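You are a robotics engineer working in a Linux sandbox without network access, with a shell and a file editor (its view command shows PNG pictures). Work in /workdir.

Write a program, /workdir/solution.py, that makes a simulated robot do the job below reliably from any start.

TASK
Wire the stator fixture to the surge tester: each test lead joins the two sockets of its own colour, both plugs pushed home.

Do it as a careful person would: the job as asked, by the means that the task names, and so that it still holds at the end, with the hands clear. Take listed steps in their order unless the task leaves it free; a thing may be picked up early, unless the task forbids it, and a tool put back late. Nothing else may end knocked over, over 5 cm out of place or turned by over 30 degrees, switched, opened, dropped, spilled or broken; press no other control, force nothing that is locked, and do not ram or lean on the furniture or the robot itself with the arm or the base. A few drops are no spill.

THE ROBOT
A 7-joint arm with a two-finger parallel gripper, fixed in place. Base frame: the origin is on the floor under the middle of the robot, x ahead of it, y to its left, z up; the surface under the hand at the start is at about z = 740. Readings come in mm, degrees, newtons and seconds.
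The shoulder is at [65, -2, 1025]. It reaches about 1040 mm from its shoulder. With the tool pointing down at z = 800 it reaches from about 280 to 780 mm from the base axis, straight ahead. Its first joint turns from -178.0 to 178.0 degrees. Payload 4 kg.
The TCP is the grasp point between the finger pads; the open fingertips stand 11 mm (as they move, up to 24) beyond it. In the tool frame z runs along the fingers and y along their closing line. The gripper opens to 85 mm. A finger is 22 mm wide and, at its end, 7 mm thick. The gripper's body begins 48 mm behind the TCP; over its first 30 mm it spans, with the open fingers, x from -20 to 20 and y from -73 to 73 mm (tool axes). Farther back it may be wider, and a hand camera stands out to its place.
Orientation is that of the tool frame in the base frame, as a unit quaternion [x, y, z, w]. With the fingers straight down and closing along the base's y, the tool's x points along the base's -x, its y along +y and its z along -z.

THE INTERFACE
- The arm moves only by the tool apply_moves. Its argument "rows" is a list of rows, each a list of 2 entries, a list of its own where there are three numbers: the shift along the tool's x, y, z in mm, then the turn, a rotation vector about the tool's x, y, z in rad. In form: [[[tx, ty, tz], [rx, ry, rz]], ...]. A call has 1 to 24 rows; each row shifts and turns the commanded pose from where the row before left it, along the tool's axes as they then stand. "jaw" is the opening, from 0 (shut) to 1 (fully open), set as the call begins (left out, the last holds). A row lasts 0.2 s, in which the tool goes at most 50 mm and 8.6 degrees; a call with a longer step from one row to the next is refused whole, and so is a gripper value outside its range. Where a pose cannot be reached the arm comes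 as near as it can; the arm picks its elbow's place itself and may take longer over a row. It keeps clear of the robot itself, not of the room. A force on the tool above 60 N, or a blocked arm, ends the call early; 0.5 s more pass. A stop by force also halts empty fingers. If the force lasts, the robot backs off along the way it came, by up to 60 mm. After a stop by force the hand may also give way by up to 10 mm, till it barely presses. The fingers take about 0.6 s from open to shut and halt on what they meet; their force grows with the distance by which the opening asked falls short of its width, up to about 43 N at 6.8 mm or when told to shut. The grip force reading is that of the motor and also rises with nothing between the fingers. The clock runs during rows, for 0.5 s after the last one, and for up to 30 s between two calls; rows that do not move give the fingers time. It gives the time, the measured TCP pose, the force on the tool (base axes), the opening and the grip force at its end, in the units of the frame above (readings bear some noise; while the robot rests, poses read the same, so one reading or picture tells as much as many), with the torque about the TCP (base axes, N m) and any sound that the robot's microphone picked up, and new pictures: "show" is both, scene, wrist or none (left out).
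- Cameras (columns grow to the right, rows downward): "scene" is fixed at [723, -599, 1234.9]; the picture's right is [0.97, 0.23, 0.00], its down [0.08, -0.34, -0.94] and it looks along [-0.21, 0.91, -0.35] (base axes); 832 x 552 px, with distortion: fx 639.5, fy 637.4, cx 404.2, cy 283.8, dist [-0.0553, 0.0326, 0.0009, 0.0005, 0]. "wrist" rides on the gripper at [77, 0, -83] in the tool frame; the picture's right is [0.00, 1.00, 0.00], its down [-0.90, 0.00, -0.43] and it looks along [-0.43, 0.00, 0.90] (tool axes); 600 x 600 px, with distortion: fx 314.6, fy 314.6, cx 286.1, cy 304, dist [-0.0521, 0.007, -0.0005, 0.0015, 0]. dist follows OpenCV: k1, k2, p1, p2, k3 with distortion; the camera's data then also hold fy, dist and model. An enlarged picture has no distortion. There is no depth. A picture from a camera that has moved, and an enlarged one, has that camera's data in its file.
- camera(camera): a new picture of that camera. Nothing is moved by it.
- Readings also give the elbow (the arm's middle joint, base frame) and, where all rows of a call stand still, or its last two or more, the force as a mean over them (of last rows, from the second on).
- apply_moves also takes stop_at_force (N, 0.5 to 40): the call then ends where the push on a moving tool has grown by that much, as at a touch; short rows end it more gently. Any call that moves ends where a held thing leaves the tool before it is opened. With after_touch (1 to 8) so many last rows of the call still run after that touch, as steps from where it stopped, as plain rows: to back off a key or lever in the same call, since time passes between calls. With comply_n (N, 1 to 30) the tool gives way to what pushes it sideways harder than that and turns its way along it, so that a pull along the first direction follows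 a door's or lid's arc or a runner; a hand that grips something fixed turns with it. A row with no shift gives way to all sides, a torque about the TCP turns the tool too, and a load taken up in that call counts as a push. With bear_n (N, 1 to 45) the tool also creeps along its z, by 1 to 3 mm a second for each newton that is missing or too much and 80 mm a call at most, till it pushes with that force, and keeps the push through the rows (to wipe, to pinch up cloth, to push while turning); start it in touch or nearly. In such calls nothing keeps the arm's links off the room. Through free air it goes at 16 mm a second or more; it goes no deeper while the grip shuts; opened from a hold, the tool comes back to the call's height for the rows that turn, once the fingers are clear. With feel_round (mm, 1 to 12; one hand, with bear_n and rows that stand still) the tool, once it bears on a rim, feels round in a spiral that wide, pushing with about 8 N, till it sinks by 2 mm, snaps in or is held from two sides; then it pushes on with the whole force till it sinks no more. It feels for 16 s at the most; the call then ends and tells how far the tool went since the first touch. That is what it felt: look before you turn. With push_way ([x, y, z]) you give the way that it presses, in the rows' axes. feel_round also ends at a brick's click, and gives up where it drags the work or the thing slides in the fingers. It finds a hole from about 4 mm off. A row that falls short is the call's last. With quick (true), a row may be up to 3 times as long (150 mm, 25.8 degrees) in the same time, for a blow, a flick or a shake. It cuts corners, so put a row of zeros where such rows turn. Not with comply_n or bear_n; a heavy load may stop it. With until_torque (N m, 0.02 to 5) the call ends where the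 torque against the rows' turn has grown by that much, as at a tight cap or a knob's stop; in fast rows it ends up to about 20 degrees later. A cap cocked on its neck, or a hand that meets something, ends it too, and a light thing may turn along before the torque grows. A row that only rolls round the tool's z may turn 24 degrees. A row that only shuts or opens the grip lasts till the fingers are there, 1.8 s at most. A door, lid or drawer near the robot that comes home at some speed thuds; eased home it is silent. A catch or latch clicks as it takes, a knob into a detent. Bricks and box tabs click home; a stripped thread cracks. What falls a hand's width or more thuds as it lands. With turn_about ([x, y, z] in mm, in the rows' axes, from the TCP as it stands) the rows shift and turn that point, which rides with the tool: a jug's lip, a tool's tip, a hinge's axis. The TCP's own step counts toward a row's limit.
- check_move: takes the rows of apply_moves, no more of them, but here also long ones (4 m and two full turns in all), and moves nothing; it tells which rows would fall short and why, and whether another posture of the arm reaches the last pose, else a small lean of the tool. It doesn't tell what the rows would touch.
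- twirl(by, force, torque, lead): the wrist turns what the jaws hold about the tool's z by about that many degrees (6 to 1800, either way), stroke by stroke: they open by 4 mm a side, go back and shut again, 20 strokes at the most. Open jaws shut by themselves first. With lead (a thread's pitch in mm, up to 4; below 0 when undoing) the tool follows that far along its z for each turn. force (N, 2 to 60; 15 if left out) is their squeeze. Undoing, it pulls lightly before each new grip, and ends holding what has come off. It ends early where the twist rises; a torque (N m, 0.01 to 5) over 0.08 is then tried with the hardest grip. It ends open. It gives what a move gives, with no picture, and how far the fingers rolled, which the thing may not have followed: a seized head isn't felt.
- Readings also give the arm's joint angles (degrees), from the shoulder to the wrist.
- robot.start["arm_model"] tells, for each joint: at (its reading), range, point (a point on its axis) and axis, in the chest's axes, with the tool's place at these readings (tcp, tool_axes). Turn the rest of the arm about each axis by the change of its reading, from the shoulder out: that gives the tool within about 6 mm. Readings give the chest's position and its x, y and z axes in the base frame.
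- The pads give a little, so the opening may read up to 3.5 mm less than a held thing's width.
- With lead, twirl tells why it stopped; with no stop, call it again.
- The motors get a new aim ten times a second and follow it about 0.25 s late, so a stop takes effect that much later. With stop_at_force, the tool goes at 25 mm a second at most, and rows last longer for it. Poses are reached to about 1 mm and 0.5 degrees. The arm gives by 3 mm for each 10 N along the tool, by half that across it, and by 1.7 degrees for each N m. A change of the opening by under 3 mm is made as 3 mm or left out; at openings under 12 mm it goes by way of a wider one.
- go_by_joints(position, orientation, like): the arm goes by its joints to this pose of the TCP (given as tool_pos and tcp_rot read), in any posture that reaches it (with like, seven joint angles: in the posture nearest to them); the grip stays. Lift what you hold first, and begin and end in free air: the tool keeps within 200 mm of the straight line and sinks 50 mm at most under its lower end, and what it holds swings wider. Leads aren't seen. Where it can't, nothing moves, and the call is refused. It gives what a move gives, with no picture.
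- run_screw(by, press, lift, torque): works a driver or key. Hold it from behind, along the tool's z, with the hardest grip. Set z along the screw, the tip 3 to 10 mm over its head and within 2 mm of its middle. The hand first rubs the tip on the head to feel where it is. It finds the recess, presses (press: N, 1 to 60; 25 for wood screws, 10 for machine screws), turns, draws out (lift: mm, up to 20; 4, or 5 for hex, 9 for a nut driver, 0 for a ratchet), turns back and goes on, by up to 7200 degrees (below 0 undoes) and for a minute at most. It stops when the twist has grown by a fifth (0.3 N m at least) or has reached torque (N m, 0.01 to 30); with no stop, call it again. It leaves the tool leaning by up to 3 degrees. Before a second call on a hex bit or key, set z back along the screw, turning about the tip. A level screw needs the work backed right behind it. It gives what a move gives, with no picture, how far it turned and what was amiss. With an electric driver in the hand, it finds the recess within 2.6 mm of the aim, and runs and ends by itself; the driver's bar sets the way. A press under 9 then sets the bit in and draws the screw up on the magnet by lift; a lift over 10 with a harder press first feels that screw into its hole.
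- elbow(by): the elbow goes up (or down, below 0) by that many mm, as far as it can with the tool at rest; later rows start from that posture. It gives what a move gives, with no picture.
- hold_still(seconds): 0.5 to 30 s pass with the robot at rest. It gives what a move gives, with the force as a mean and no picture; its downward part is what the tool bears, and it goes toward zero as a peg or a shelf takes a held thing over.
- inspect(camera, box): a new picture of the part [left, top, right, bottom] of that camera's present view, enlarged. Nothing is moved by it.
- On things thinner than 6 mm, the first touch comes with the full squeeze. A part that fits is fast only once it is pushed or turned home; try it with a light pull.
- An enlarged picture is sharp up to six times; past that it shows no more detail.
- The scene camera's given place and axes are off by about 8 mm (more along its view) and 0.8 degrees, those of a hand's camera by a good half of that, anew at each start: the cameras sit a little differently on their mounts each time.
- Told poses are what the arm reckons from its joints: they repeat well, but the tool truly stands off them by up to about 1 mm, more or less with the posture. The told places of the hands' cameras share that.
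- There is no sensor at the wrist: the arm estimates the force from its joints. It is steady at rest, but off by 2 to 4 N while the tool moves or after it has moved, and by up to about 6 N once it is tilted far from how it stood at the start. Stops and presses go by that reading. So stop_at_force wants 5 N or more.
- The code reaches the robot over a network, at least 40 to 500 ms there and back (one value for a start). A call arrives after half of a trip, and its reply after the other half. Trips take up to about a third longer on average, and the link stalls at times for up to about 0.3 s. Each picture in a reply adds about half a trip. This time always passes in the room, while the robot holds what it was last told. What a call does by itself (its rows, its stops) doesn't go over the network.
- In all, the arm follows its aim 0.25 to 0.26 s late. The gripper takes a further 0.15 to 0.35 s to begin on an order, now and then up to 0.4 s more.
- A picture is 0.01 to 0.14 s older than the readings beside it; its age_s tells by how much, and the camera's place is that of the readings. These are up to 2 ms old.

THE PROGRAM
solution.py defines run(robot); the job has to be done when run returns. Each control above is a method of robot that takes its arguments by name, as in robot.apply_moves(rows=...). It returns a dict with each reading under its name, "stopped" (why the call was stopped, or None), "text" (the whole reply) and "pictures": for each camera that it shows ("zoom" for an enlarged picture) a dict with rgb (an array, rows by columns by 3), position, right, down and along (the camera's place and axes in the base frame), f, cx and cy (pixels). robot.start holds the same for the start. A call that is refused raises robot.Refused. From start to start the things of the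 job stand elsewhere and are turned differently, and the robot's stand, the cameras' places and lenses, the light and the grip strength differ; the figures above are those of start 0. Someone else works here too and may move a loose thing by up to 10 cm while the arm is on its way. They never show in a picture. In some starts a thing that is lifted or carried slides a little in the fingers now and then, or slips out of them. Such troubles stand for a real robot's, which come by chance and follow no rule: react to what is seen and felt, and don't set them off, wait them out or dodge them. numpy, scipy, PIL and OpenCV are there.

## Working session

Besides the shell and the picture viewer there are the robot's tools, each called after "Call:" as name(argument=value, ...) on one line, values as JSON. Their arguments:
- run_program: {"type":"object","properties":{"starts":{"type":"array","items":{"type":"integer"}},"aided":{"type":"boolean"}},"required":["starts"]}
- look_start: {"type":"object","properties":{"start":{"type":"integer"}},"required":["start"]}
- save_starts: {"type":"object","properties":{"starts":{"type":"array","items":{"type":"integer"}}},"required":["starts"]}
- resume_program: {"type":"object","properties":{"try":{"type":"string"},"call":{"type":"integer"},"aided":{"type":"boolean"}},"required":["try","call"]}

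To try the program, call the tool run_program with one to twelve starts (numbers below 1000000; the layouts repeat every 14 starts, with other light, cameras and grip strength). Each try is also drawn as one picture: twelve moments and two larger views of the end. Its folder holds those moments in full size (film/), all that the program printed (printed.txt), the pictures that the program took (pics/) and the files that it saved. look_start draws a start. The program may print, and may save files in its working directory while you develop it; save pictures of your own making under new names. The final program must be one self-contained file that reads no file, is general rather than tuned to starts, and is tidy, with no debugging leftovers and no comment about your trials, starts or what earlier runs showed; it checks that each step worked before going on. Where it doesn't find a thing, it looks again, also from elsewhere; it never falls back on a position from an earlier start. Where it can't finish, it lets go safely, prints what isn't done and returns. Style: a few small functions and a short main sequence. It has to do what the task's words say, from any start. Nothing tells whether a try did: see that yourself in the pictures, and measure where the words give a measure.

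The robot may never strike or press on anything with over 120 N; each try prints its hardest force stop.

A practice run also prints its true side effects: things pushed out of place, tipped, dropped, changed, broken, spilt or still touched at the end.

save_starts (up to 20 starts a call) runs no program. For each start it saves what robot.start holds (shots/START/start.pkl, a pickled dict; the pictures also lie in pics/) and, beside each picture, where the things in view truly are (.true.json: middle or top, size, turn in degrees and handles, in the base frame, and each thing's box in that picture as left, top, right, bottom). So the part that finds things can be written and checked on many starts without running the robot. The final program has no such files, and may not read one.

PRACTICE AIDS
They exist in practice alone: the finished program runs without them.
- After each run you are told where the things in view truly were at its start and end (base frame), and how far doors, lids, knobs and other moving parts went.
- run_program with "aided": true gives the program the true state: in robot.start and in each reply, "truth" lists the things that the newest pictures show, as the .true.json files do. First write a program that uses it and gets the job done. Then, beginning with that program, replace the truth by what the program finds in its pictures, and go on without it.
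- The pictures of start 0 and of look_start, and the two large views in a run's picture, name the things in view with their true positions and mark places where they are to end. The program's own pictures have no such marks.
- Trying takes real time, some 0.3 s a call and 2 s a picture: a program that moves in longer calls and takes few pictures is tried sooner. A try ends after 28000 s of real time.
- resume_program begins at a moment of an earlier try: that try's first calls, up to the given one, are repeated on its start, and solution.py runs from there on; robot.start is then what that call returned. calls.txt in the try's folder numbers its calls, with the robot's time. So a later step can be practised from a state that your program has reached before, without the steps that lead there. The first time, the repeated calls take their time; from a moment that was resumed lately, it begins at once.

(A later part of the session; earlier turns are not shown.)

```bash
cd /workdir && cat src/b_find.py && cat src/c_arm.py
```

```text
def top_view(view, images, centre, half):
    """The images as seen from above on the level plane through centre: the cells' places and values."""
    steps = np.arange(-half, half, CELL)
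    cells = centre + np.stack(np.meshgrid(steps, steps, [0], indexing='ij'), -1)[:, :, 0]
    pixels = view.project(cells)
    pixels[pixels[..., 1] > view.finger_row] = -1
    return cells, np.stack([sample(image, pixels) for image in images], -1)


def probe(values, seeds, headings, offsets):
    """The values at offsets (ahead + i left) from seed cells, as [seed, heading, offset, image]."""
    turned = np.exp(1j * np.radians(headings))[:, None] * np.array(offsets) / CELL
    rows, columns = (np.clip(seeds[:, k, None, None] + np.rint(part).astype(int), 0, len(values) - 1)
                     for k, part in enumerate((turned.real, turned.imag)))
    return values[rows, columns]


def peaks(scores, places, least, apart):
    """Indices of the best scores, no two of them closer than apart."""
    kept = []
    for i in np.argsort(-scores):
        if scores[i] > least and all(np.linalg.norm(places[i] - places[k]) > apart for k in kept):
            kept.append(i)
    return kept


# ---------------------------------------------------------------- the things
# A panel's x axis points into it at the middle socket; a plug's runs from the barrel's front along the pin.

SOCKET_Y = SOCKET_PITCH * np.arange(2, -3, -1)
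BARREL = np.vstack([ring(0, 5), ring(-1.7, PLUG_RADIUS), ring(-28.6, PLUG_RADIUS), ring(-BARREL_LENGTH, 5.3)])
BOOT = np.vstack([ring(-BARREL_LENGTH, 3.55), ring(-38.9, 3.55), ring(-40, 2.6)])
DISC, HOLE = ring(0, DISC_RADIUS, 48), ring(0, 2.45, 48)
MIDDLE = np.array([-BARREL_LENGTH / 2, 0, 0])
PAD = np.array([(side * (6 + 5 * np.cos(a)), y, z) for side in (-1, 1) for y in (0, 1.4)
                for a, z in [(0, -26.3)] + [(a, 6 + 5 * np.sin(a)) for a in np.linspace(0, np.pi / 2, 7)]])


def mount_error(views, gap):
    """How the hand camera is off, from the open finger pads in views given in the tool's axes."""
    view, dark = views[0], -np.max([each.level.mean(2) for each in views], axis=0)
    pads = [(PAD + [0, gap / 2, 0]) * [1, side, 1] for side in (-1, 1)]
    points, normals = map(np.concatenate, zip(*(outline(view, pose(), pad, 32) for pad in pads)))
    shifts = np.mgrid[-18:19, -18:19, -18:19].reshape(3, -1).T
    pixels = view.project(points + shifts[:, None])
    contrast = np.clip(sample(dark, pixels - 2 * normals) - sample(dark, pixels + 2 * normals), 0, 0.5).mean(1)
    seen, shares = fit(view, [(pad, dark) for pad in pads], pose(*shifts[contrast.argmax()]),
                       np.array([5, 5, 5, 0.3, 0.3, 0.3]), (2, 1, 0.6))
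    return seen.inv() if shares.mean() > 0.5 else None


def fit_panel(view, guess, colours, reaches=(6, 3, 1.5, 0.8)):
    """The panel's pose from the outlines of its discs, and how many discs' worth of outline agree."""
    discs = [(DISC + [0, y, 0], view.likeness(colour)) for y, colour in zip(SOCKET_Y, colours)]
    placed, shares = fit(view, discs, guess, np.array([10, 10, 1, 0.01, 0.01, 5]), reaches)
    return placed, shares.sum()


def find_panels(view, centre, half):
    """Rows of five sockets, one of each colour, as (colours from left to right, pose, agreement)."""
    cells, values = top_view(view, [view.likeness(colour) for colour in COLOURS], centre, half)
    values = cv2.GaussianBlur(values, (0, 0), 1.2)
    reds = np.argwhere(values[::2, ::2, 0] > 0.4)[:1500] * 2
    headings = np.arange(-180, 180, 3)
    sight = cells[tuple(reds.T)] - view.camera.place
    facing = np.cos(np.radians(headings) - np.arctan2(sight[:, 1:2], sight[:, :1])) > 0.2
    rows = []
    for red_y in SOCKET_Y:
        across = SOCKET_Y - red_y
        discs = sum(probe(values, reds, headings, 1j * (across + side)) for side in (-6, 6)) / 2
        gaps = probe(values, reds, headings, 1j * (across[1:] + SOCKET_PITCH / 2)).max(3).mean(2)
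        scores = (discs.max(2).mean(2) + discs.max(2).min(2) - gaps) * facing
        for i in peaks(scores.max(1), cells[tuple(reds.T)], 0.6, 30)[:2]:
            best = scores[i].argmax()
            order = max(permutations(range(5)), key=lambda each: discs[i, best, range(5), each].sum())
            colours = tuple(COLOURS[k] for k in order)
            guess = pose(*cells[tuple(reds[i])], yaw=headings[best]) * pose(y=-red_y)
            rows.append((colours, *fit_panel(view, guess, colours)))
    return sorted(rows, key=lambda row: -row[2])


def fit_plug(view, colour, guess, spread, reaches=(4, 2, 1)):
    """A plug's pose from the outlines of its barrel and boot, and the share of each that agrees."""
    return fit(view, [(part, view.likeness(colour)) for part in (BARREL, BOOT)], guess, np.array(spread), reaches)


def find_plugs(view, colour, centre, half):
    """Poses of the plugs of a colour that lie on the bench, the clearest first."""
    cells, values = top_view(view, [view.likeness(each) for each in (colour, 'brass', 'bench')], centre, half)
    own, brass, bench = np.ascontiguousarray(np.moveaxis(values, -1, 0))
    seeds = np.argwhere((cv2.blur(own, (5, 5)) > 0.6) & (cv2.blur(bench, (25, 25)) > 0.35))
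    headings = np.arange(-180, 180, 6)

    def mean(image, aheads, lefts):
        return probe(image, seeds, headings, patch(aheads, lefts) @ [1, 1j, 0]).mean(2)

    scores = (mean(own, (-12, -6, 0, 6, 12), (-4, 0, 4)) - mean(own, (-10, 0, 10), (-12, 12))
              + 0.3 * mean(own, (-20, -26, -32), (0,)) - 0.3 * mean(own, (-24, -32), (-8, 8))
              + 0.3 * mean(brass, (20, 23, 26), (0,)) - 0.6 * mean(own, (22, 34), (-5, 5)))
    plugs, marks = [], []
    for i in peaks(scores.max(1), cells[tuple(seeds.T)], 0.8, 12)[:6]:
        guess = pose(*cells[tuple(seeds[i])], yaw=headings[scores[i].argmax()]) * pose(*-MIDDLE)
        placed, shares = fit_plug(view, colour, guess, [4, 4, 0.3, 0.01, 0.5, 8])
        plugs.append(placed)
        marks.append(scores[i].max() + shares[0])
        placed.info = (round(float(scores[i].max()), 2), round(float(shares[0]), 2))
    return [plugs[i] for i in peaks(np.array(marks), [plug.apply(1.5 * MIDDLE) for plug in plugs], 1.5, 14)]


def crowded(view, colour, plug):
    """Whether another lead lies on a plug or where the fingers go; black counts only on it, as shadows look alike."""
    return any(view.share(other, plug.apply(patch(range(-30, -4, 2), np.arange(-4, 5) * (1 if other == 'black' else 3.5)))) > 0.04
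               for other in COLOURS if other != colour)


def find_cable(view, colour, centre, half):
    """Poses on the stretches of a colour's cable that have room for the fingers on both sides."""
    cells, values = top_view(view, [view.likeness(each) for each in (colour, 'bench')], centre, half)
    own, bench = np.ascontiguousarray(np.moveaxis(values, -1, 0))
    seeds, headings = np.argwhere(own > 0.6), np.arange(0, 180, 10)
    scores = (probe(own, seeds, headings, np.arange(-12, 13, 3)).mean(2)
              + 3 * (probe(bench, seeds, headings, patch(range(-12, 13, 4), (-17, -14, -11, 11, 14, 17)) @ [1, 1j, 0]) > 0.3).mean(2))
    places = cells[tuple(seeds.T)]
    return [pose(*places[i], yaw=headings[scores[i].argmax()]) for i in peaks(scores.max(1), places, 3.5, 6)]


def stand_out(view, colour, socket):
    """How far a plug in this socket is short of home, by its barrel's rear end; None without a plug."""
    points, normals = outline(view, socket, BARREL, 96)
    rear = points[:, 0] < -20
    outs = np.arange(-4, PIN_LENGTH, 0.25)
    pixels = view.project(socket.apply(points[rear] - outs[:, None, None] * [1, 0, 0]))
    millimetre = normals[rear] * view.focal[0] / distance(socket, view.camera)
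    contrast = (sample(view.likeness(colour), pixels - millimetre) - sample(view.likeness(colour), pixels + millimetre)).mean(1)
    stand_out.info = contrast.max()
    return outs[contrast.argmax()] if contrast.max() > 0.3 else None


# ---------------------------------------------------------------- the arm

GRIP = pose(-25, 0, 20.7, pitch=155)    # the tool on a plug: leaning forward, with the camera behind
SWINGS = np.radians(np.r_[-80:0:10, 10:90:10])
MAST = np.array([-60.0, 170.0])


class Setback(Exception):
    """A step did not work out; the plug is to be tried afresh."""


def rows_between(start, goal, step):
    change = start.inv() * goal
    turn = change.turn.as_rotvec()
    count = int(max(1, np.ceil(np.linalg.norm(change.place) / step), np.ceil(np.linalg.norm(turn) / 0.14)))
    return [[Rotation.from_rotvec(-turn * i / count).apply(change.place / count).tolist(), (turn / count).tolist()]
            for i in range(count)]


class Arm:
    """The robot's controls, its latest readings and a model of its joints."""

    def __init__(self, robot):
        self.robot, self.reply, self.mount = robot, robot.start, pose()
        self.troubles = (Setback, robot.Refused)
        model = robot.start['arm_model']
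        points = np.array(model['point'] + [model['tcp']]) + robot.start['chest position']
        self.shoulder = np.r_[points[0, :2], points[1, 2]]
        self.links = np.linalg.norm(np.diff(points[1::2], axis=0), axis=1)
        self.limits = np.array(model['range'])

    @property
    def tool(self):
        return tool_pose(self.reply)

    @property
    def force(self):
        return np.array(self.reply['contact_force'])

    def move(self, *goals, step=45, gap=None, **options):
        """Goes straight from goal to goal; tells whether it got through without a stop."""
        rows = sum((rows_between(a, b, step) for a, b in zip((self.tool,) + goals, goals)), [])
        if gap is not None:
            options['jaw'] = gap / 85
        for first in range(0, len(rows), 24):
            self.reply = self.robot.apply_moves(rows=rows[first:first + 24], **options)
            if self.reply['stopped']:
                return False
        return True

    def reach(self, *goals, **options):
        if not self.move(*goals, **options) or np.linalg.norm(self.tool.place - goals[-1].place) > 8:
            raise Setback('the arm was held up')

    def settle(self, goal, within):
        for _ in range(3):
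            miss = goal.inv() * self.tool
            if np.linalg.norm(miss.place) < within and miss.turn.magnitude() < within / 50:
                break
            self.reach(goal)

    def set_gap(self, gap):
        self.reply = self.robot.apply_moves(rows=[[[0, 0, 0], [0, 0, 0]]], jaw=gap / 85)
        return self.reply['finger_gap']

    def view(self, picture, tool, bench=None):
        view = View(picture, tool * self.mount * tool.inv(), bench)
        view.finger_row = view.project(tool.apply(np.array([11.0, 0, 22])))[1]
        return view

    def look(self):
        self.latest = self.view(self.robot.camera(camera='wrist')['pictures']['wrist'], self.tool)
        self.lens = self.tool.inv() * self.latest.camera
        return self.latest

    def look_closely(self, point, half):
        """An enlarged view of what lies round a point, half mm to each side."""
        x, y, z = (self.tool * self.lens).inv().apply(point)
        half = min(299, half / z * self.latest.focal[0])
        middle = np.clip(np.array([x, y]) / z * self.latest.focal + self.latest.centre, half, 599 - half)
        reply = self.robot.inspect(camera='wrist', box=np.r_[middle - half, middle + half].astype(int).tolist())
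        return self.view(reply['pictures']['zoom'], self.tool, self.latest.bench)

    def postures(self, tool):
        """Joint angles, elbow places and room to the limits at a pose, by wrist flip and elbow swing."""
        upper, fore, hand = self.links
        line = tool.apply(np.array([0, 0, -hand])) - self.shoulder
        span = np.linalg.norm(line)
        ahead = min(upper, (upper ** 2 - fore ** 2 + span ** 2) / (2 * span))
        left = np.cross([0, 0, 1], line) / np.linalg.norm(line[:2])
        out = np.outer(np.cos(SWINGS), np.cross(line / span, left)) + np.outer(np.sin(SWINGS), left)
        elbows = ahead * line / span + np.sqrt(upper ** 2 - ahead ** 2) * out
        turn, angles = Rotation.identity(), []
        for link in (elbows, line - elbows):
            x, y, z = turn.inv().apply(link).T
            angles += [np.arctan2(y, x), np.arctan2(np.hypot(x, y), z)]
            turn = turn * Rotation.from_euler('ZY', np.transpose(angles[-2:]))
        wrist = (turn.inv() * tool.turn * pose(yaw=180).turn).as_euler('ZYZ')
        joints = np.degrees(np.c_[np.transpose(angles), wrist]) * [1, 1, -1, 1, -1, 1, -1]
        joints = np.stack([joints, wrap(joints * [1, 1, 1, 1, 1, -1, 1] + [0, 0, 0, 0, 180, 0, 180])])
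        room = np.minimum(joints - self.limits[:, 0], self.limits[:, 1] - joints).min(2)
        off_mast = np.linalg.norm((self.shoulder + elbows)[:, :2] - MAST, axis=1)
        room = np.minimum(room, np.minimum((off_mast - 130) / 3, joints[..., 3] - 15))
        return joints, self.shoulder + elbows, room

    def posture(self):
        """The present wrist flip and elbow swing."""
        elbows = self.postures(self.tool)[1]
        return int(self.reply['joint angles'][5] < 0), np.linalg.norm(elbows - self.reply['elbow'], axis=1).argmin()

    def plan(self, *goals):
        """The posture that suits a path best, as (merit, room to the limits, flip, swing)."""
        joints, _, room = map(np.array, zip(*(self.postures(tool) for tool in along(goals, 5))))
        unbroken = np.abs(np.diff(joints, axis=0)).max((0, 3), initial=0) < 120
        room = np.where(unbroken, room.min(0), -90)
        flip, swing = self.posture()
        kept = (np.arange(2)[:, None] == flip) & (SWINGS * SWINGS[swing] > 0)
        merit = np.minimum(room, 22) + 11 * kept - 2 * np.abs(SWINGS - SWINGS[swing])
        best = np.unravel_index(merit.argmax(), merit.shape)
        return merit[best], room[best], *best

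    def stance(self, bearing, radius, z):
        """A tool pose that looks outward from the shoulder."""
        return pose(*self.shoulder[:2], z, yaw=bearing) * pose(x=radius) * GRIP

    def travel(self, *goals):
        """Takes the empty hand, from up high, to the first goal in a posture that suits them all."""
        _, room, flip, swing = self.plan(*goals)
        if room < 0:
            raise Setback('out of reach')
        now = self.posture()
        if now[0] != flip or SWINGS[now[1]] * SWINGS[swing] < 0 or not self.can_follow(goals[0]):
            self.change_posture(goals[0], flip, swing)
        self.reach(goals[0])
        if abs(self.posture()[1] - swing) > 1:
            self.reply = self.robot.elbow(by=float(self.postures(self.tool)[1][swing, 2] - self.reply['elbow'][2]))

    def can_follow(self, *goals):
        rows = [[(a.inv() * b).place.tolist(), (a.inv() * b).turn.as_rotvec().tolist()]
                for a, b in zip((self.tool,) + goals, goals)]
        return not self.robot.check_move(rows=rows).get('would fall short')

    def change_posture(self, goal, flip, swing):
        """Turns the wrist or the elbow over, high above the bench and near to the goal."""
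        self.move(self.tool.shifted([0, 0, max(0, 1010 - self.tool.place[2])]))
        x, y, _ = goal.place - self.shoulder
        places = [self.stance(np.degrees(np.arctan2(y, x)) - aside, radius, 1000).place
                  for aside in (0, 15) for radius in (450, 520)]
        options = [Pose(place, pose(yaw=yaw).turn * goal.turn) for place in places for yaw in (0, -25, 25)]
        for tool in sorted(options, key=lambda tool: -min(20, self.postures(tool)[2][flip, swing]))[:5]:
            try:
                self.reply = self.robot.go_by_joints(position=tool.place.tolist(), orientation=tool.turn.as_quat().tolist(),
                                                     like=self.postures(tool)[0][flip, swing].tolist())
            except self.robot.Refused:
                continue
            if not self.reply['stopped']:
                return
        raise Setback('no way to the posture wanted')
```

```bash
cd /workdir && cat src/d_job.py
```

```text
# ---------------------------------------------------------------- what is known of the bench

UP = np.array([0, 0, 1.0])
PLUG_Z = BENCH_Z + PLUG_RADIUS
HOVER, LIFT = 190 * UP, 70 * UP
OPEN_GAP = 22
GUARD = 12
# Corners of the hand's bulk in the tool's axes: fingers, linkages, body, camera and the box opposite it.
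HAND = np.array([(x, side * y, z) for side in (-1, 1) for x, y, z in [
    (-11, 20, 24), (11, 20, 24), (-20, 45, -25), (20, 45, -25), (-20, 68, -65), (20, 68, -65), (0, 50, -110),
    (96, 25, -80), (96, 25, -110), (76, 45, -136), (-57, 17, -76), (-57, 17, -116)]], float)
LOADED_HAND = np.vstack([HAND, GRIP.inv().apply(PIN_LENGTH * np.eye(3)[:1])])


class Bench:
    """The panels, the loose plugs, the sockets that are done and the places where a grip was tried."""

    def __init__(self, panels):
        self.panels = panels
        self.loose = {colour: [] for colour in COLOURS}
        self.done, self.tried = set(), []

    def socket(self, panel, colour):
        return self.panels[panel] * pose(y=SOCKET_Y[panel.index(colour)])

    def open_panels(self, colour):
        return [panel for panel in self.panels if (panel, colour) not in self.done]

    def front(self):
        """Axes between the two panels."""
        return between(*self.panels.values(), 0.5)

    def room(self, tools, body=HAND):
        """How far a body keeps from the two boxes and the plugs in them, at these poses."""
        points = np.vstack([tool.apply(body) for tool in tools])
        boxes = [(placed, [110, 0, 27], [110, 108, 75]) for placed in self.panels.values()]
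        boxes += [(self.socket(*key), [-20, 0, -25], [20, 15, 30]) for key in self.done]
        return min((np.abs(placed.inv().apply(points) - middle) - half).max(1).min() for placed, middle, half in boxes)

    def worth_a_try(self, placed):
        return sum(distance(placed, other) < 8 for other in self.tried) < 2

    def note_panel(self, view, panel):
        """Measures a panel anew, wherever it stands in the view; tells whether it was seen."""
        placed, agreement = fit_panel(view, self.panels[panel], panel)
        if agreement < 3.3:
            rows = [row[1:] for row in find_panels(view, self.panels[panel].place, 220) if row[0] == panel]
            placed, agreement = max(rows + [(placed, agreement)], key=lambda row: row[1])
        if agreement > 2.6:
            self.panels[panel] = placed
        return agreement > 2.6

    def note_plugs(self, view, colour, centre):
        """Brings the list of a colour's loose plugs up to date from a view; gives those in it."""
        seated = [view.project(self.socket(*key).apply(MIDDLE)) for key in self.done if key[1] == colour]
        found = [plug for plug in find_plugs(view, colour, np.r_[centre[:2], PLUG_Z], 280)
                 if all(np.abs(placed.inv().apply(plug.apply(MIDDLE))[:2] - [110, 0]).max() > 108 for placed in self.panels.values())
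                 and all(np.linalg.norm(view.project(plug.apply(MIDDLE)) - pixel) > 15 for pixel in seated)]
        unseen = [plug for plug in self.loose[colour]
                  if not view.shows(plug.apply(MIDDLE)) and all(distance(plug, other) > 20 for other in found)]
        self.loose[colour] = found + unseen
        return found


# ---------------------------------------------------------------- looking

def hover(arm, place, height):
    """Takes the hand camera over a place, as near as the arm gets, and gives its view."""
    x, y, _ = place - arm.shoulder
    tool = arm.stance(np.degrees(np.arctan2(y, x)), np.clip(np.hypot(x, y) - 20, 450, 700), height)
    options = [Pose(tool.place, pose(yaw=yaw).turn * tool.turn) for yaw in (0, -20, 20, -40, 40)]
    arm.travel(max(options, key=lambda option: arm.plan(option)[0]))
    return arm.look()


def survey(arm):
    """Calibrates the hand camera and finds both panels."""
    shots, rows = [(arm.reply['pictures']['wrist'], arm.tool)], []
    for bearing in (25, -15, 50, -45, 5, 75, -75, 105, -105, 35, -30):
        try:
            shots.append((hover(arm, arm.stance(bearing, 450, 0).place, 1020).picture, arm.tool))
        except arm.troubles:
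            continue
        mount = mount_error([View(picture, tool.inv()) for picture, tool in shots], arm.reply['finger_gap'])
        if mount is None:
            continue
        arm.mount = mount
        rows += find_panels(arm.view(*shots[-1]), np.r_[arm.tool.place[:2], BENCH_Z + SOCKET_HEIGHT], 500)
        best = peaks(np.array([row[2] for row in rows]), [row[1].place for row in rows], 4.1, 150)[:2]
        if len({rows[i][0] for i in best}) == 2:
            return Bench(dict(rows[i][:2] for i in best))
    return None


def look_over(arm, bench, place):
    """Notes the panels and the loose plugs round a place; gives the plugs in view by colour."""
    view = hover(arm, place, PLUG_Z + HOVER[2])
    for panel, placed in bench.panels.items():
        if view.shows(placed.place):
            bench.note_panel(view, panel)
    return {colour: bench.note_plugs(view, colour, place) for colour in COLOURS if bench.open_panels(colour)}


def search_places(bench):
    return [bench.front().apply(np.array([x, y, 0.0])) for x, y in
            [(-140, 280), (-140, 0), (-140, -280), (-140, -500), (-300, -200), (-300, 200), (-140, 450)]]


def locate(arm, bench, colour):
    """The loose plugs of a colour, freshly seen; none if the whole bench shows none."""
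    known = sorted(bench.loose[colour], key=lambda plug: distance(plug, bench.front()))
    for place in [plug.place for plug in known] + search_places(bench):
        with suppress(Setback):
            if found := look_over(arm, bench, place)[colour]:
                return found[:len(bench.open_panels(colour))]
    return []


# ---------------------------------------------------------------- taking a plug to its socket

def carry_path(bench, grip, socket):
    """The tool's poses from a gripped plug up, round the boxes and before its socket."""
    lifted, raised, back = grip.shifted(LIFT), socket * pose(-40, 0, 65) * GRIP, socket.turn.apply([-1, 0, 0])
    for out in (0, 40, 80, 120):
        path = [lifted] + [lifted.shifted(out * back), raised.shifted(out / 2 * back)] * (out > 0) + [raised]
        if bench.room(along(path, 16), LOADED_HAND) > min(15, bench.room([lifted], LOADED_HAND) - 2):
            return path
    return None


def route(bench, plug, socket):
    """The tool's poses from above a plug to its socket; None where the boxes are in the way."""
    grip = plug * GRIP
    path = carry_path(bench, grip, socket)
    if path and bench.room([grip]) > 5:
        return [grip.shifted(HOVER), grip, *path, socket * GRIP]
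    return None


def choose(arm, bench, colour, plugs):
    """The plug to take next and the panel that it goes to; None if none lies free and within reach."""
    options = []
    for plug, panel in product(plugs, bench.open_panels(colour)):
        socket = bench.socket(panel, colour)
        poses = route(bench, plug, socket)
        if poses and bench.worth_a_try(plug) and not crowded(arm.latest, colour, plug):
            merit, room, _, _ = arm.plan(*poses)
            if room > 3:
                options.append((merit - 0.1 * distance(plug, socket), plug, panel))
    return max(options, key=lambda option: option[0])[1:] if options else None


def take(arm, plug):
    """Grips a plug by its barrel; gives its pose in the tool's axes."""
    above = (plug * GRIP).shifted(12 * UP)
    arm.reach(above, step=25, gap=OPEN_GAP)
    arm.settle(above, 0.7)
    arm.move(plug * GRIP, step=4, stop_at_force=10)
    held = arm.tool.inv() * plug
    arm.set_gap(0)
    check_hold(arm)
    return held


def pick(arm, bench, colour, plug, panel):
    """Has a close look at a loose plug and takes it."""
    bench.tried.append(plug)
    arm.travel(*route(bench, plug, bench.socket(panel, colour)))
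    arm.reach((plug * GRIP).shifted(55 * UP), gap=OPEN_GAP)
    middle = plug.apply(MIDDLE)
    found = [each for each in find_plugs(arm.look_closely(middle, 50), colour, middle, 60) if distance(each, plug) < 15]
    if not found:
        raise Setback('the plug is not where it was seen')
    return take(arm, found[0])


def check_hold(arm):
    if abs(arm.reply['finger_gap'] - 2 * PLUG_RADIUS) > 1.5:
        raise Setback('the fingers do not hold the barrel')


def carry(arm, bench, colour, panel):
    """Brings the held plug before its socket, which is measured anew."""
    path = carry_path(bench, arm.tool, bench.socket(panel, colour)) or []
    for _ in range(3):
        if not path:
            break
        arm.reach(*path, stop_at_force=GUARD)
        check_hold(arm)
        before = bench.panels[panel]
        if not bench.note_panel(arm.look(), panel):
            break
        if distance(before, bench.panels[panel]) < 12:
            return
        path = carry_path(bench, arm.tool.shifted(-LIFT), bench.socket(panel, colour))
    raise Setback('the panel is not where it was seen')


def measure_hold(view, colour, tool, held):
    """The held plug's pose from a close view, also after it has slid in the fingers."""
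    centred, fits = tool * Pose(held.place * [1, 0, 1], held.turn), []
    for x, pitch in product((0, -5, 5), (0, -10, 10)):
        guess = centred * pose(*MIDDLE) * pose(x=x, pitch=pitch) * pose(*-MIDDLE)
        fits.append(fit_plug(view, colour, guess, [2, 0.5, 1.5, 0.01, 3, 0.7], (4, 2, 1, 0.5)))
        if fits[-1][1].sum() > 1.0:
            break
    plug, shares = max(fits, key=lambda each: each[1].sum())
    if shares.sum() < 0.5:
        raise Setback('the plug is not seen in the fingers')
    return tool.inv() * plug


def line_up(arm, bench, colour, socket, held):
    """Sets the pin before the hole; gives the hole's pose and the plug's in the tool's axes."""
    arm.reach(socket * pose(x=-40) * held.inv(), step=20, stop_at_force=GUARD)
    check_hold(arm)
    view = arm.look_closely((arm.tool * held).apply(MIDDLE), 24)
    held = measure_hold(view, colour, arm.tool, held)
    hole, shares = fit(view, [(HOLE, -view.level.mean(2))], socket, np.array([0.05, 1, 1, 0.01, 0.01, 0.01]), (2, 1, 0.5))
    hole = hole if shares[0] > 0.6 else socket
    if any(x > 0 and z < 105 for x, _, z in held.inv().apply(HAND)):
        raise Setback('the plug has slid too far in the fingers')
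    goal = hole * pose(x=-PIN_LENGTH - 3) * held.inv()
    arm.reach(goal, step=10, stop_at_force=GUARD)
    arm.settle(goal, 0.4)
    return hole, held


def push_home(arm, socket, held):
    """Pushes the plug along the socket's axis; tells whether it snapped in."""
    rest = arm.force
    for _ in range(24):
        depth = (socket.inv() * arm.tool * held).place[0]
        push = socket.turn.inv().apply(rest - arm.force)[0]
        note('push', (socket.inv() * arm.tool * held), socket.turn.inv().apply(rest - arm.force), arm.reply.get('heard'), arm.reply['finger_gap'])
        snapped = 'snap' in str(arm.reply.get('heard'))
        if snapped or push > 30 or depth > 3 or (depth < -10 and push > 14):
            break
        arm.move(between(arm.tool, socket * pose(x=depth) * held.inv(), 0.7).shifted(socket.turn.apply([2, 0, 0])))
    arm.move(arm.tool.shifted(socket.turn.apply([-0.3 * max(0, push), 0, 0])))
    return snapped


def insert(arm, bench, colour, panel, held):
    """Plugs in, lining up afresh each time that the plug does not snap home."""
    for _ in range(3):
        hole, held = line_up(arm, bench, colour, bench.socket(panel, colour), held)
        if push_home(arm, hole, held):
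            bench.done.add((panel, colour))
            return
        check_hold(arm)
    arm.reach(hole * pose(x=-40) * held.inv(), stop_at_force=GUARD)
    raise Setback('the plug did not go home')


def put_down(arm, bench):
    """Lowers what the fingers hold to the bench, well before the boxes."""
    for out in range(0, 200, 20):
        spot = arm.tool.shifted(bench.front().turn.apply([-out, 0, 0]))
        drop = (BENCH_Z + 3 - spot.apply(HAND)[:, 2].min()) * UP
        if bench.room([spot.shifted(drop)], LOADED_HAND) > 30:
            break
    arm.move(spot, stop_at_force=GUARD)
    arm.move(arm.tool.shifted(min(drop[2], 0) * UP), stop_at_force=8)


def let_go(arm):
    """Opens the fingers and takes the hand up and away."""
    arm.set_gap(OPEN_GAP)
    back = -25 * arm.tool.turn.apply([0, 0, 1]) * [1, 1, 0]
    rise = max(0, PLUG_Z + HOVER[2] + GRIP.place[2] - arm.tool.place[2])
    arm.move(arm.tool.shifted(back + min(rise, 40) * UP), arm.tool.shifted(2 * back + rise * UP), step=30)


# ---------------------------------------------------------------- freeing a plug that lies badly

def cable_grips(bench, view, colour, plug):
    """Free places on the cable near a plug, headed for the plug, the nearest first."""
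    root = plug * pose(x=-52, z=-3)
    grips = [grip * pose(yaw=180 * ((grip.inv() * plug).place[0] < 0)) for grip in find_cable(view, colour, root.place, 90)]
    return sorted(filter(bench.worth_a_try, grips), key=lambda grip: distance(grip, root) + abs(wrap(grip.heading - plug.heading)) / 3)


def bare_places(arm, bench, view, colour, grip):
    """Places near a grip on a cable where its plug would lie free and facing the panels, the best first."""
    sockets = [bench.socket(panel, colour) for panel in bench.panels]
    anchors = [bench.socket(*key) * pose(x=-40) for key in bench.done if key[1] == colour]
    heading = grip.heading + np.clip(wrap(bench.front().heading - grip.heading), -100, 100)
    options = []
    for shift in patch(range(-160, 161, 20), range(-160, 161, 20)):
        place = pose(*(grip.place + shift), yaw=heading)
        if (distance(place, grip) > 30 and 420 < np.linalg.norm((place.place - arm.shoulder)[:2]) < 740
                and bench.room([place], patch((0, 60), (0,))) > 60
                and all(distance(place, anchor) < max(distance(grip, anchor), distance(*sockets)) for anchor in anchors)):
            area = place.apply(patch(range(-12, 72, 4), range(-24, 25, 4)))
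            bare = view.share('bench', area) + view.share(colour, area)
            options.append((bare - distance(place, grip) / 2000, place))
    return [place for _, place in sorted(options, key=lambda option: -option[0])]


def tow(arm, bench, colour, plug):
    """Draws a plug by its cable to a bare place."""
    view = arm.latest
    for grip in cable_grips(bench, view, colour, plug)[:8]:
        for place, pitch, yaw in product(bare_places(arm, bench, view, colour, grip)[:9:4], (180, 160, 200), (0, 180)):
            hand = pose(pitch=pitch) * pose(z=-25, yaw=yaw)
            path = [(grip * hand).shifted(HOVER), grip * hand, grip * pose(-20, 0, 10) * hand, grip * pose(-20, 0, 60) * hand,
                    place * pose(30, 0, 60) * hand, place * pose(z=4) * hand]
            if bench.room(along(path, 6)) > 5 and arm.plan(*path)[1] > 3:
                bench.tried.append(grip)
                arm.travel(*path)
                arm.reach(path[1].shifted(20 * UP), gap=OPEN_GAP)
                arm.move(path[1].shifted(-2 * UP), step=4, stop_at_force=8)
                arm.set_gap(0)
                note('towing', grip, place, pitch, yaw, arm.tool, arm.reply['finger_gap'], arm.force)
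                arm.reach(*path[2:], stop_at_force=GUARD)
                return
    raise Setback('no plug lies so that it can be taken')


# ---------------------------------------------------------------- the job

def connect(arm, bench, colour):
    """Takes one plug of a colour to a socket of that colour, or frees one if none can be taken."""
    plugs = locate(arm, bench, colour)
    if not plugs:
        raise Setback('no loose plug in sight')
    choice = choose(arm, bench, colour, plugs)
    try:
        if choice is None:
            tow(arm, bench, colour, plugs[0])
            return
        plug, panel = choice
        held = pick(arm, bench, colour, plug, panel)
        carry(arm, bench, colour, panel)
        insert(arm, bench, colour, panel, held)
        bench.loose[colour].remove(plug)
    except arm.troubles:
        if arm.reply['finger_gap'] < OPEN_GAP - 2:
            put_down(arm, bench)
        raise
    finally:
        let_go(arm)


def press_again(arm, socket, out):
    """Grips a plug that stands out of its socket and pushes it on."""
    plug = socket * pose(x=-out)
    arm.travel((plug * GRIP).shifted(150 * UP), plug * GRIP, socket * GRIP)
    try:
        return push_home(arm, socket, take(arm, plug))
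    finally:
        let_go(arm)


def inspect_work(arm, bench):
    """Looks which sockets hold a plug and presses home any plug that stands out."""
    for panel in bench.panels:
        for x, y in [(-70, 0), (-130, 70), (-130, -70)]:
            look_over(arm, bench, bench.panels[panel].apply(np.array([x, y, 0.0])))
            view = arm.look_closely(bench.panels[panel].place, 125)
            if bench.note_panel(view, panel):
                break
        else:
            raise Setback('a panel is out of sight')
        for colour in panel:
            out = stand_out(view, colour, bench.socket(panel, colour))
            note('seat', panel, colour, out, stand_out.info, (panel, colour) in bench.done)
            bench.done.discard((panel, colour))
            if out is not None and (out < 1 or press_again(arm, bench.socket(panel, colour), out + 2)):
                bench.done.add((panel, colour))


def next_colour(bench, attempts):
    """A half-wired lead first, then from the middle outward; a troublesome lead waits its turn."""
    def rank(colour):
        nearest = min([distance(plug, bench.front()) for plug in bench.loose[colour]], default=np.inf)
        return attempts[colour] // 5, len(bench.open_panels(colour)), nearest

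    return min((colour for colour in COLOURS if bench.open_panels(colour) and attempts[colour] < 14), key=rank, default=None)


def wire(arm, bench):
    attempts, in_doubt = dict.fromkeys(COLOURS, 0), False
    for place in search_places(bench)[:3]:
        with suppress(*arm.troubles):
            look_over(arm, bench, place)
    for _ in range(45):
        try:
            if in_doubt or next_colour(bench, attempts) is None:
                in_doubt = False
                inspect_work(arm, bench)
            colour = next_colour(bench, attempts)
            if colour is None:
                return
            attempts[colour] += 1
            in_doubt = True
            connect(arm, bench, colour)
            in_doubt = False
        except arm.troubles as trouble:
            print(f'Trying again: {trouble}.')


def run(robot):
    arm = Arm(robot)
    bench = survey(arm)
    if bench is None:
        print('Nothing is wired: the two socket panels were not found.')
        return
    wire(arm, bench)
    for colour in COLOURS:
        if bench.open_panels(colour):
            print(f'Not done: the {colour} lead is not plugged in at both ends.')
```

```bash
cd /workdir && cat dev/build.sh dev/hooks.py dev/brief.sh dev/raw.py dev/load.py dev/lay.py; cat /tmp/t8.py; ls runs/014_start0 | head; ls shots | head -50; nproc; free -g
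```

```text
#!/bin/bash
# build.sh [clean | extra.py]
cd /workdir
cat src/*.py > solution.py
[ "$1" = clean ] && exit
echo "TRACE = [n for n in 'survey look_over choose pick carry line_up push_home locate tow put_down press_again inspect_work crowded measure_hold'.split() if n in globals()]" >> solution.py
cat dev/hooks.py >> solution.py
[ -n "$1" ] && cat $1 >> solution.py
python -m py_compile solution.py


# ================================================================ development hooks
import pickle as _pk, time as _tm, traceback as _tb
_LOG = open('log.txt', 'w'); _N = [0]; _ARM = [None]; _BENCH = [None]
def _f(x):
    if isinstance(x, Pose):
        e = x.turn.as_euler('xyz', degrees=True)
        return '<%.1f %.1f %.1f|%.1f %.1f %.1f>' % (*x.place, *e) + (str(x.info) if hasattr(x, 'info') else '')
    if isinstance(x, np.ndarray): return str(np.round(x, 2).tolist())
    if isinstance(x, (float, np.floating)): return '%.2f' % x
    if isinstance(x, tuple) and len(x) == 5 and isinstance(x[0], str): return 'T' if x[0] == 'red' else 'F' if x[0] == 'blue' else str(x)
    if isinstance(x, (list, tuple)): return '[' + ' '.join(map(_f, x)) + ']'
    if isinstance(x, dict): return '{' + ' '.join(_f(k) + ':' + _f(v) for k, v in x.items()) + '}'
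    if isinstance(x, (Arm, Bench, View)): return ''
    return str(x)
def note(*a):
    t = _ARM[0].reply.get('time_s', 0) if _ARM[0] else 0
    print('%6.1f c%d' % (t, _Spy.calls), *map(_f, a), file=_LOG, flush=True)
class _Spy:
    calls = 0; truth = None
    def __init__(s, r): s.r = r; s.start = r.start; s.Refused = r.Refused
    def __getattr__(s, n):
        def call(**k):
            _Spy.calls += 1
            try: out = getattr(s.r, n)(**k)
            except s.Refused as e: note('  REFUSED', n, str(e)[:150]); raise
            _Spy.truth = out.get('truth') or _Spy.truth
            if out.get('stopped'): note('  STOP', n, out['stopped'], out.get('contact_force'), out.get('tool_pos'))
            if out.get('heard'): note('  HEARD', out['heard'])
            if n == 'check_move' and out.get('would fall short'): note('  check', str(out['would fall short'])[:160])
            if n in ('go_by_joints', 'elbow'): note('  ' + n, k.get('like') and np.round(k['like']), k.get('by'), out['joint angles'])
            return out
        return call
def _trace(name, owner=None, args=True):
    fn = getattr(owner, name) if owner else globals()[name]
    def w(*a, **k):
        try: out = fn(*a, **k)
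        except Setback as e: note(name, 'SETBACK', e, _ARM[0].tool, _ARM[0].reply['joint angles'], _ARM[0].reply['finger_gap']); raise
        note(name, *(a if args else []), '->', out, 'J', np.round(_ARM[0].reply['joint angles']).astype(int) if name in ('pick', 'line_up', 'travel') else '')
        return out
    setattr(owner, name, w) if owner else globals().__setitem__(name, w)
_view0, _init0, _binit0, _fit0, _run0 = Arm.view, Arm.__init__, Bench.__init__, fit, run
def _init(s, r): _ARM[0] = s; _init0(s, r)
def _binit(s, p): _BENCH[0] = s; _binit0(s, p)
def _view(s, picture, tool, bench=None):
    v = _view0(s, picture, tool, bench); _N[0] += 1; v.n = _N[0]
    import sys as _s; who = _s._getframe(2).f_code.co_name
    v.name = 'p%03d_%s' % (v.n, who); note('PIC', v.name)
    b = _BENCH[0]
    _pk.dump(dict(picture=picture, tool=(tool.place, tool.turn.as_quat()), mount=(s.mount.place, s.mount.turn.as_quat()), bench=bench,
                  truth=_Spy.truth, panels=b and {k: (p.place, p.turn.as_quat()) for k, p in b.panels.items()}, done=b and set(b.done)), open(v.name + '.pkl', 'wb'))
    v.canvas = np.ascontiguousarray(picture['rgb'][..., ::-1]).copy(); cv2.imwrite(v.name + '.jpg', v.canvas)
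    return v
def fit(view, parts, guess, spread, reaches=(4, 2, 1, 0.6)):
    placed, shares = _fit0(view, parts, guess, spread, reaches)
    if hasattr(view, 'canvas') and 'hover' not in view.name and 'survey' not in view.name:
        note('  fit', guess.inv() * placed, shares)
        for body, _ in parts:
            for u in view.project(placed.apply(outline(view, placed, body, 32)[0])):
                cv2.circle(view.canvas, (int(round(u[0])), int(round(u[1]))), 1, (255, 0, 255), -1)
        cv2.imwrite(view.name + '.jpg', view.canvas)
    return placed, shares
Arm.view, Arm.__init__, Bench.__init__ = _view, _init, _binit
for _n in TRACE: _trace(_n)
_trace('travel', Arm, False)
def run(robot):
    t = _tm.time()
    try: _run0(_Spy(robot))
    except Exception: note(_tb.format_exc()); print(_tb.format_exc()[-600:])
    b = _BENCH[0]
    print('END done', b and len(b.done), 'sim', _ARM[0].reply.get('time_s'), 'real', round(_tm.time() - t))
#!/bin/bash
grep -vE ' push <|  fit | look_over  |travel ->| crowded |  elbow| PIC .*(carry|line_up|pick)| seat |HEARD snap|line_up  |measure_hold|carry  .*None|locate' $1/log.txt | sed -E 's/\|-?[0-9.]+ -?[0-9.]+ /|/g; s/ J *$//; s/ +/ /g' | cut -c1-${2:-170}
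import sys,pickle,glob,cv2,numpy as np
# raw.py rundir cols size n...
d,cols,size=sys.argv[1],int(sys.argv[2]),int(sys.argv[3]); t=[]
for n in sys.argv[4:]:
    f=glob.glob('%s/p%03d_*.pkl'%(d,int(n)))[0]; im=np.ascontiguousarray(pickle.load(open(f,'rb'))['picture']['rgb'][...,::-1])
    if 'hover' in f or 'carry' in f: im=im[:400]
    else: im=im[:int(im.shape[1]*2/3)] if 'inspect' in f else cv2.copyMakeBorder(im,0,0,0,im.shape[0]//2,0)
    im=cv2.resize(im[::-1,::-1],(size,size*2//3),interpolation=cv2.INTER_AREA); im=np.clip(im*(150/max(60,np.percentile(im,70))),0,255).astype(np.uint8)
    cv2.putText(im,f.split('/')[-1][:-4],(3,14),0,.5,(0,255,255),1); t.append(im)
while len(t)%cols: t.append(t[0]*0)
cv2.imwrite('/workdir/v/m.png',np.vstack([np.hstack(t[i:i+cols]) for i in range(0,len(t),cols)]))
import pickle,sys,glob
for f in sorted(glob.glob('/workdir/src/*.py')): exec(open(f).read())
S=[0,1,2,3,4,5,6,8,9,10,11,12]
MOUNT={s:Pose(*v) for s,v in pickle.load(open('/workdir/dev/mounts.pkl','rb')).items()}
def scans(s):
    out=[]
    for f in sorted(glob.glob(f'/workdir/runs/010_start{s}/scan*.pkl')):
        p=pickle.load(open(f,'rb')); T=tool_pose(p)
        if out and np.linalg.norm(out[-1].tool.place-T.place)<3: continue
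        v=View(p,T*MOUNT[s].inv()*T.inv()); v.tool=T
        try: v.truth=pickle.load(open(f[:-3]+'truth','rb'))
        except Exception:
            import json; v.truth=eval(open(f[:-3]+'truth').read())
        out.append(v)
    return out
def draw(v,bodies,box=None,k=3,img=None):
    I=(np.exp(v.level)-8).clip(0,255)[...,::-1].astype(np.uint8) if img is None else cv2.cvtColor((img*255).clip(0,255).astype(np.uint8),cv2.COLOR_GRAY2BGR)
    I=cv2.resize(I,None,fx=k,fy=k,interpolation=cv2.INTER_CUBIC); U=[]
    for P,b in bodies:
        pt,_=outline(v,P,b,32); u=v.project(P.apply(pt))*k+(k-1)/2; U.append(u)
        for q in u: cv2.circle(I,tuple(np.round(q).astype(int).tolist()),0 if k>1 else 1,(255,0,255),-1)
    if box is None: return I
    c=np.concatenate(U).mean(0).round().astype(int); return cv2.getRectSubPix(I,box,(float(c[0]),float(c[1])))
def PQ(t): return Pose(t[0],Rotation.from_quat(t[1]))
def rec(f):
    d=pickle.load(open(f,'rb')); T=PQ(d['tool']); M=PQ(d['mount'])
    v=View(d['picture'],T*M*T.inv(),d['bench']); v.tool=T; v.truth=d['truth']; v.done=d['done']
    v.finger_row=v.project(T.apply(np.array([11.,0,22])))[1]
    v.panels=d['panels'] and {k:PQ(p) for k,p in d['panels'].items()}
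    return v
exec(open('/workdir/dev/load.py').read())
import json
def note(*a): pass
TP=('red','yellow','blue','black','green'); FP=('blue','red','yellow','green','black')
def layout(s):
    T={}
    srcs=[json.load(open(f))['things'] for f in sorted(glob.glob(f'/workdir/shots/{s}/pics/*.true.json'))]
    if s in S: srcs+=[v.truth for v in scans(s)]
    for f in sorted(glob.glob(f'/workdir/runs/01[34]_start{s}/p00[1-4]*.pkl')): srcs.append(pickle.load(open(f,'rb'))['truth'] or [])
    plugs={c:[] for c in COLOURS}; panels={}
    for things in srcs:
        for t in things:
            P=pose(*t['centre'],yaw=t.get('yaw',0)+90)
            if 'plug' in t['name']:
                c=t['name'].split()[0]; P=P*pose(x=13)
                if all(distance(P,q)>20 for q in plugs[c]): plugs[c].append(P)
            if t['name']=='surge tester': panels.setdefault(TP,P*pose(-60,0,-27))
            if t['name']=='stator fixture': panels.setdefault(FP,P*pose(-110,0,7))
    if len(panels)<2:
        st=pickle.load(open(f'/workdir/shots/{s}/start.pkl','rb'))
        vs=[(v,v.tool.place) for v in scans(s)] if s in S else []
        sv=View(st['pictures']['scene']); U=sv.project(np.mean([p.place for c in plugs for p in plugs[c]],0)+[0,0,0]); sv.bench=np.median(sv.level[int(U[1])-30:int(U[1])+30,int(U[0])-30:int(U[0])+30].reshape(-1,3),0)
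        vs.append((sv,plugs['red'][0].place))
        rows=sorted([r for v,c in vs for r in find_panels(v,np.r_[c[:2],788],500)],key=lambda r:-r[2])
        for r in rows:
            if r[0] in (TP,FP): panels.setdefault(r[0],r[1])
    class R:
        start=pickle.load(open(f'/workdir/shots/{s}/start.pkl','rb')); Refused=KeyError
    return Arm(R),panels,plugs
exec(open('/workdir/dev/lay.py').read())
BGR=dict(red=(0,0,220),green=(0,160,0),black=(0,0,0),blue=(220,80,0),yellow=(0,200,220))
ims=[]
for s in range(14):
    arm,panels,plugs=layout(s)
    if len(panels)<2: print(s,'missing',list(panels)); continue
    b=Bench({TP:panels[TP],FP:panels[FP]}); F=b.front().inv(); I=np.full((330,640,3),235,np.uint8)
    def px(p): q=F.apply(np.array(p,float)); return (int(320-q[1]*.6),int(60-q[0]*.6))
    for k,P in panels.items():
        cv2.line(I,px(P.apply(np.array([0,105.,0]))),px(P.apply(np.array([0,-105.,0]))),(90,90,90),2)
        for c in k: cv2.circle(I,px(b.socket(k,c).place),5,BGR[c],-1)
    cv2.circle(I,px(arm.shoulder),int(430*.6),(180,180,180),1)
    for c in COLOURS:
        for p in plugs[c]:
            cv2.line(I,px(p.place),px(p.apply(np.array([-30.,0,0]))),BGR[c],7); cv2.line(I,px(p.place),px(p.apply(np.array([-215. if c!='blue' else -160,0,0]))),BGR[c],1)
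            txt=''
            for tilt in (25,15):
                G=pose(-15,0,-1)*pose(pitch=180-tilt)*pose(z=-24)
                GRIP=G
                ok=[]
                for k in panels:
                    r=route(b,p,b.socket(k,c)); ok.append(bool(r) and arm.plan(*r)[1]>3)
                txt+='' if all(ok) else '%d:%s '%(tilt,''.join('TF'[i] for i in range(2) if not ok[i]))
            if txt: cv2.putText(I,txt,(px(p.place)[0]-30,px(p.place)[1]-6),0,.4,(200,0,200),1)
    cv2.putText(I,str(s),(5,20),0,.7,(0,0,0),2); cv2.rectangle(I,(0,0),(639,329),(0,0,0),1); ims.append(I)
while len(ims)%3: ims.append(ims[0]*0)
cv2.imwrite('v/m.png',np.vstack([np.hstack(ims[i:i+3]) for i in range(0,len(ims),3)]))
calls.txt
film
film.png
log.txt
p001_hover.jpg
p001_hover.pkl
p002_w.jpg
p002_w.pkl
p003_hover.jpg
p003_hover.pkl
0
1
10
11
12
13
2
3
4
5
6
7
8
9
2
               total        used        free      shared  buff/cache   available
Mem:               3           0           3           0           0           3
Swap:              0           0           0
```

View /workdir/start0/pics/000_scene.png

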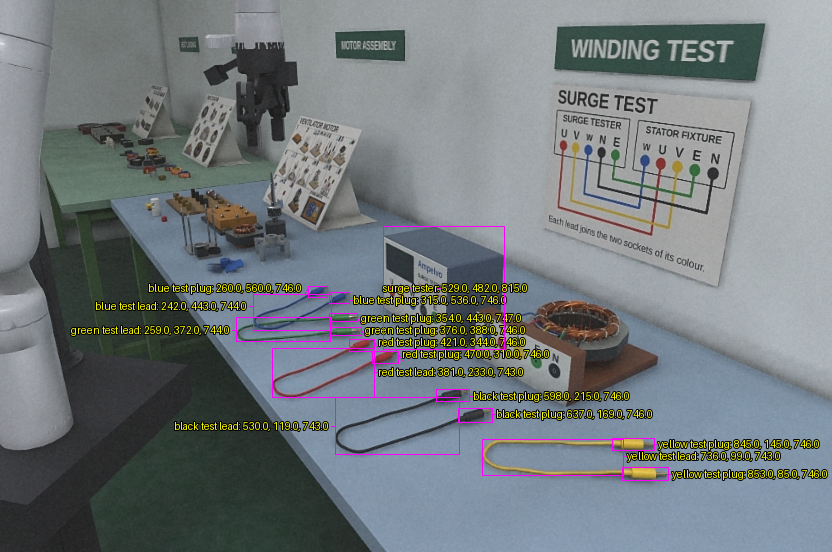

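```bash
cd /workdir && time python /tmp/t8.py 2>&1 | tail -5; cp /tmp/t8.py dev/plot_layouts.py
```

```text
6 missing [('blue', 'red', 'yellow', 'green', 'black')]
8 missing [('red', 'yellow', 'blue', 'black', 'green')]
real	0m21.647s
user	0m21.081s
sys	0m0.510s
```

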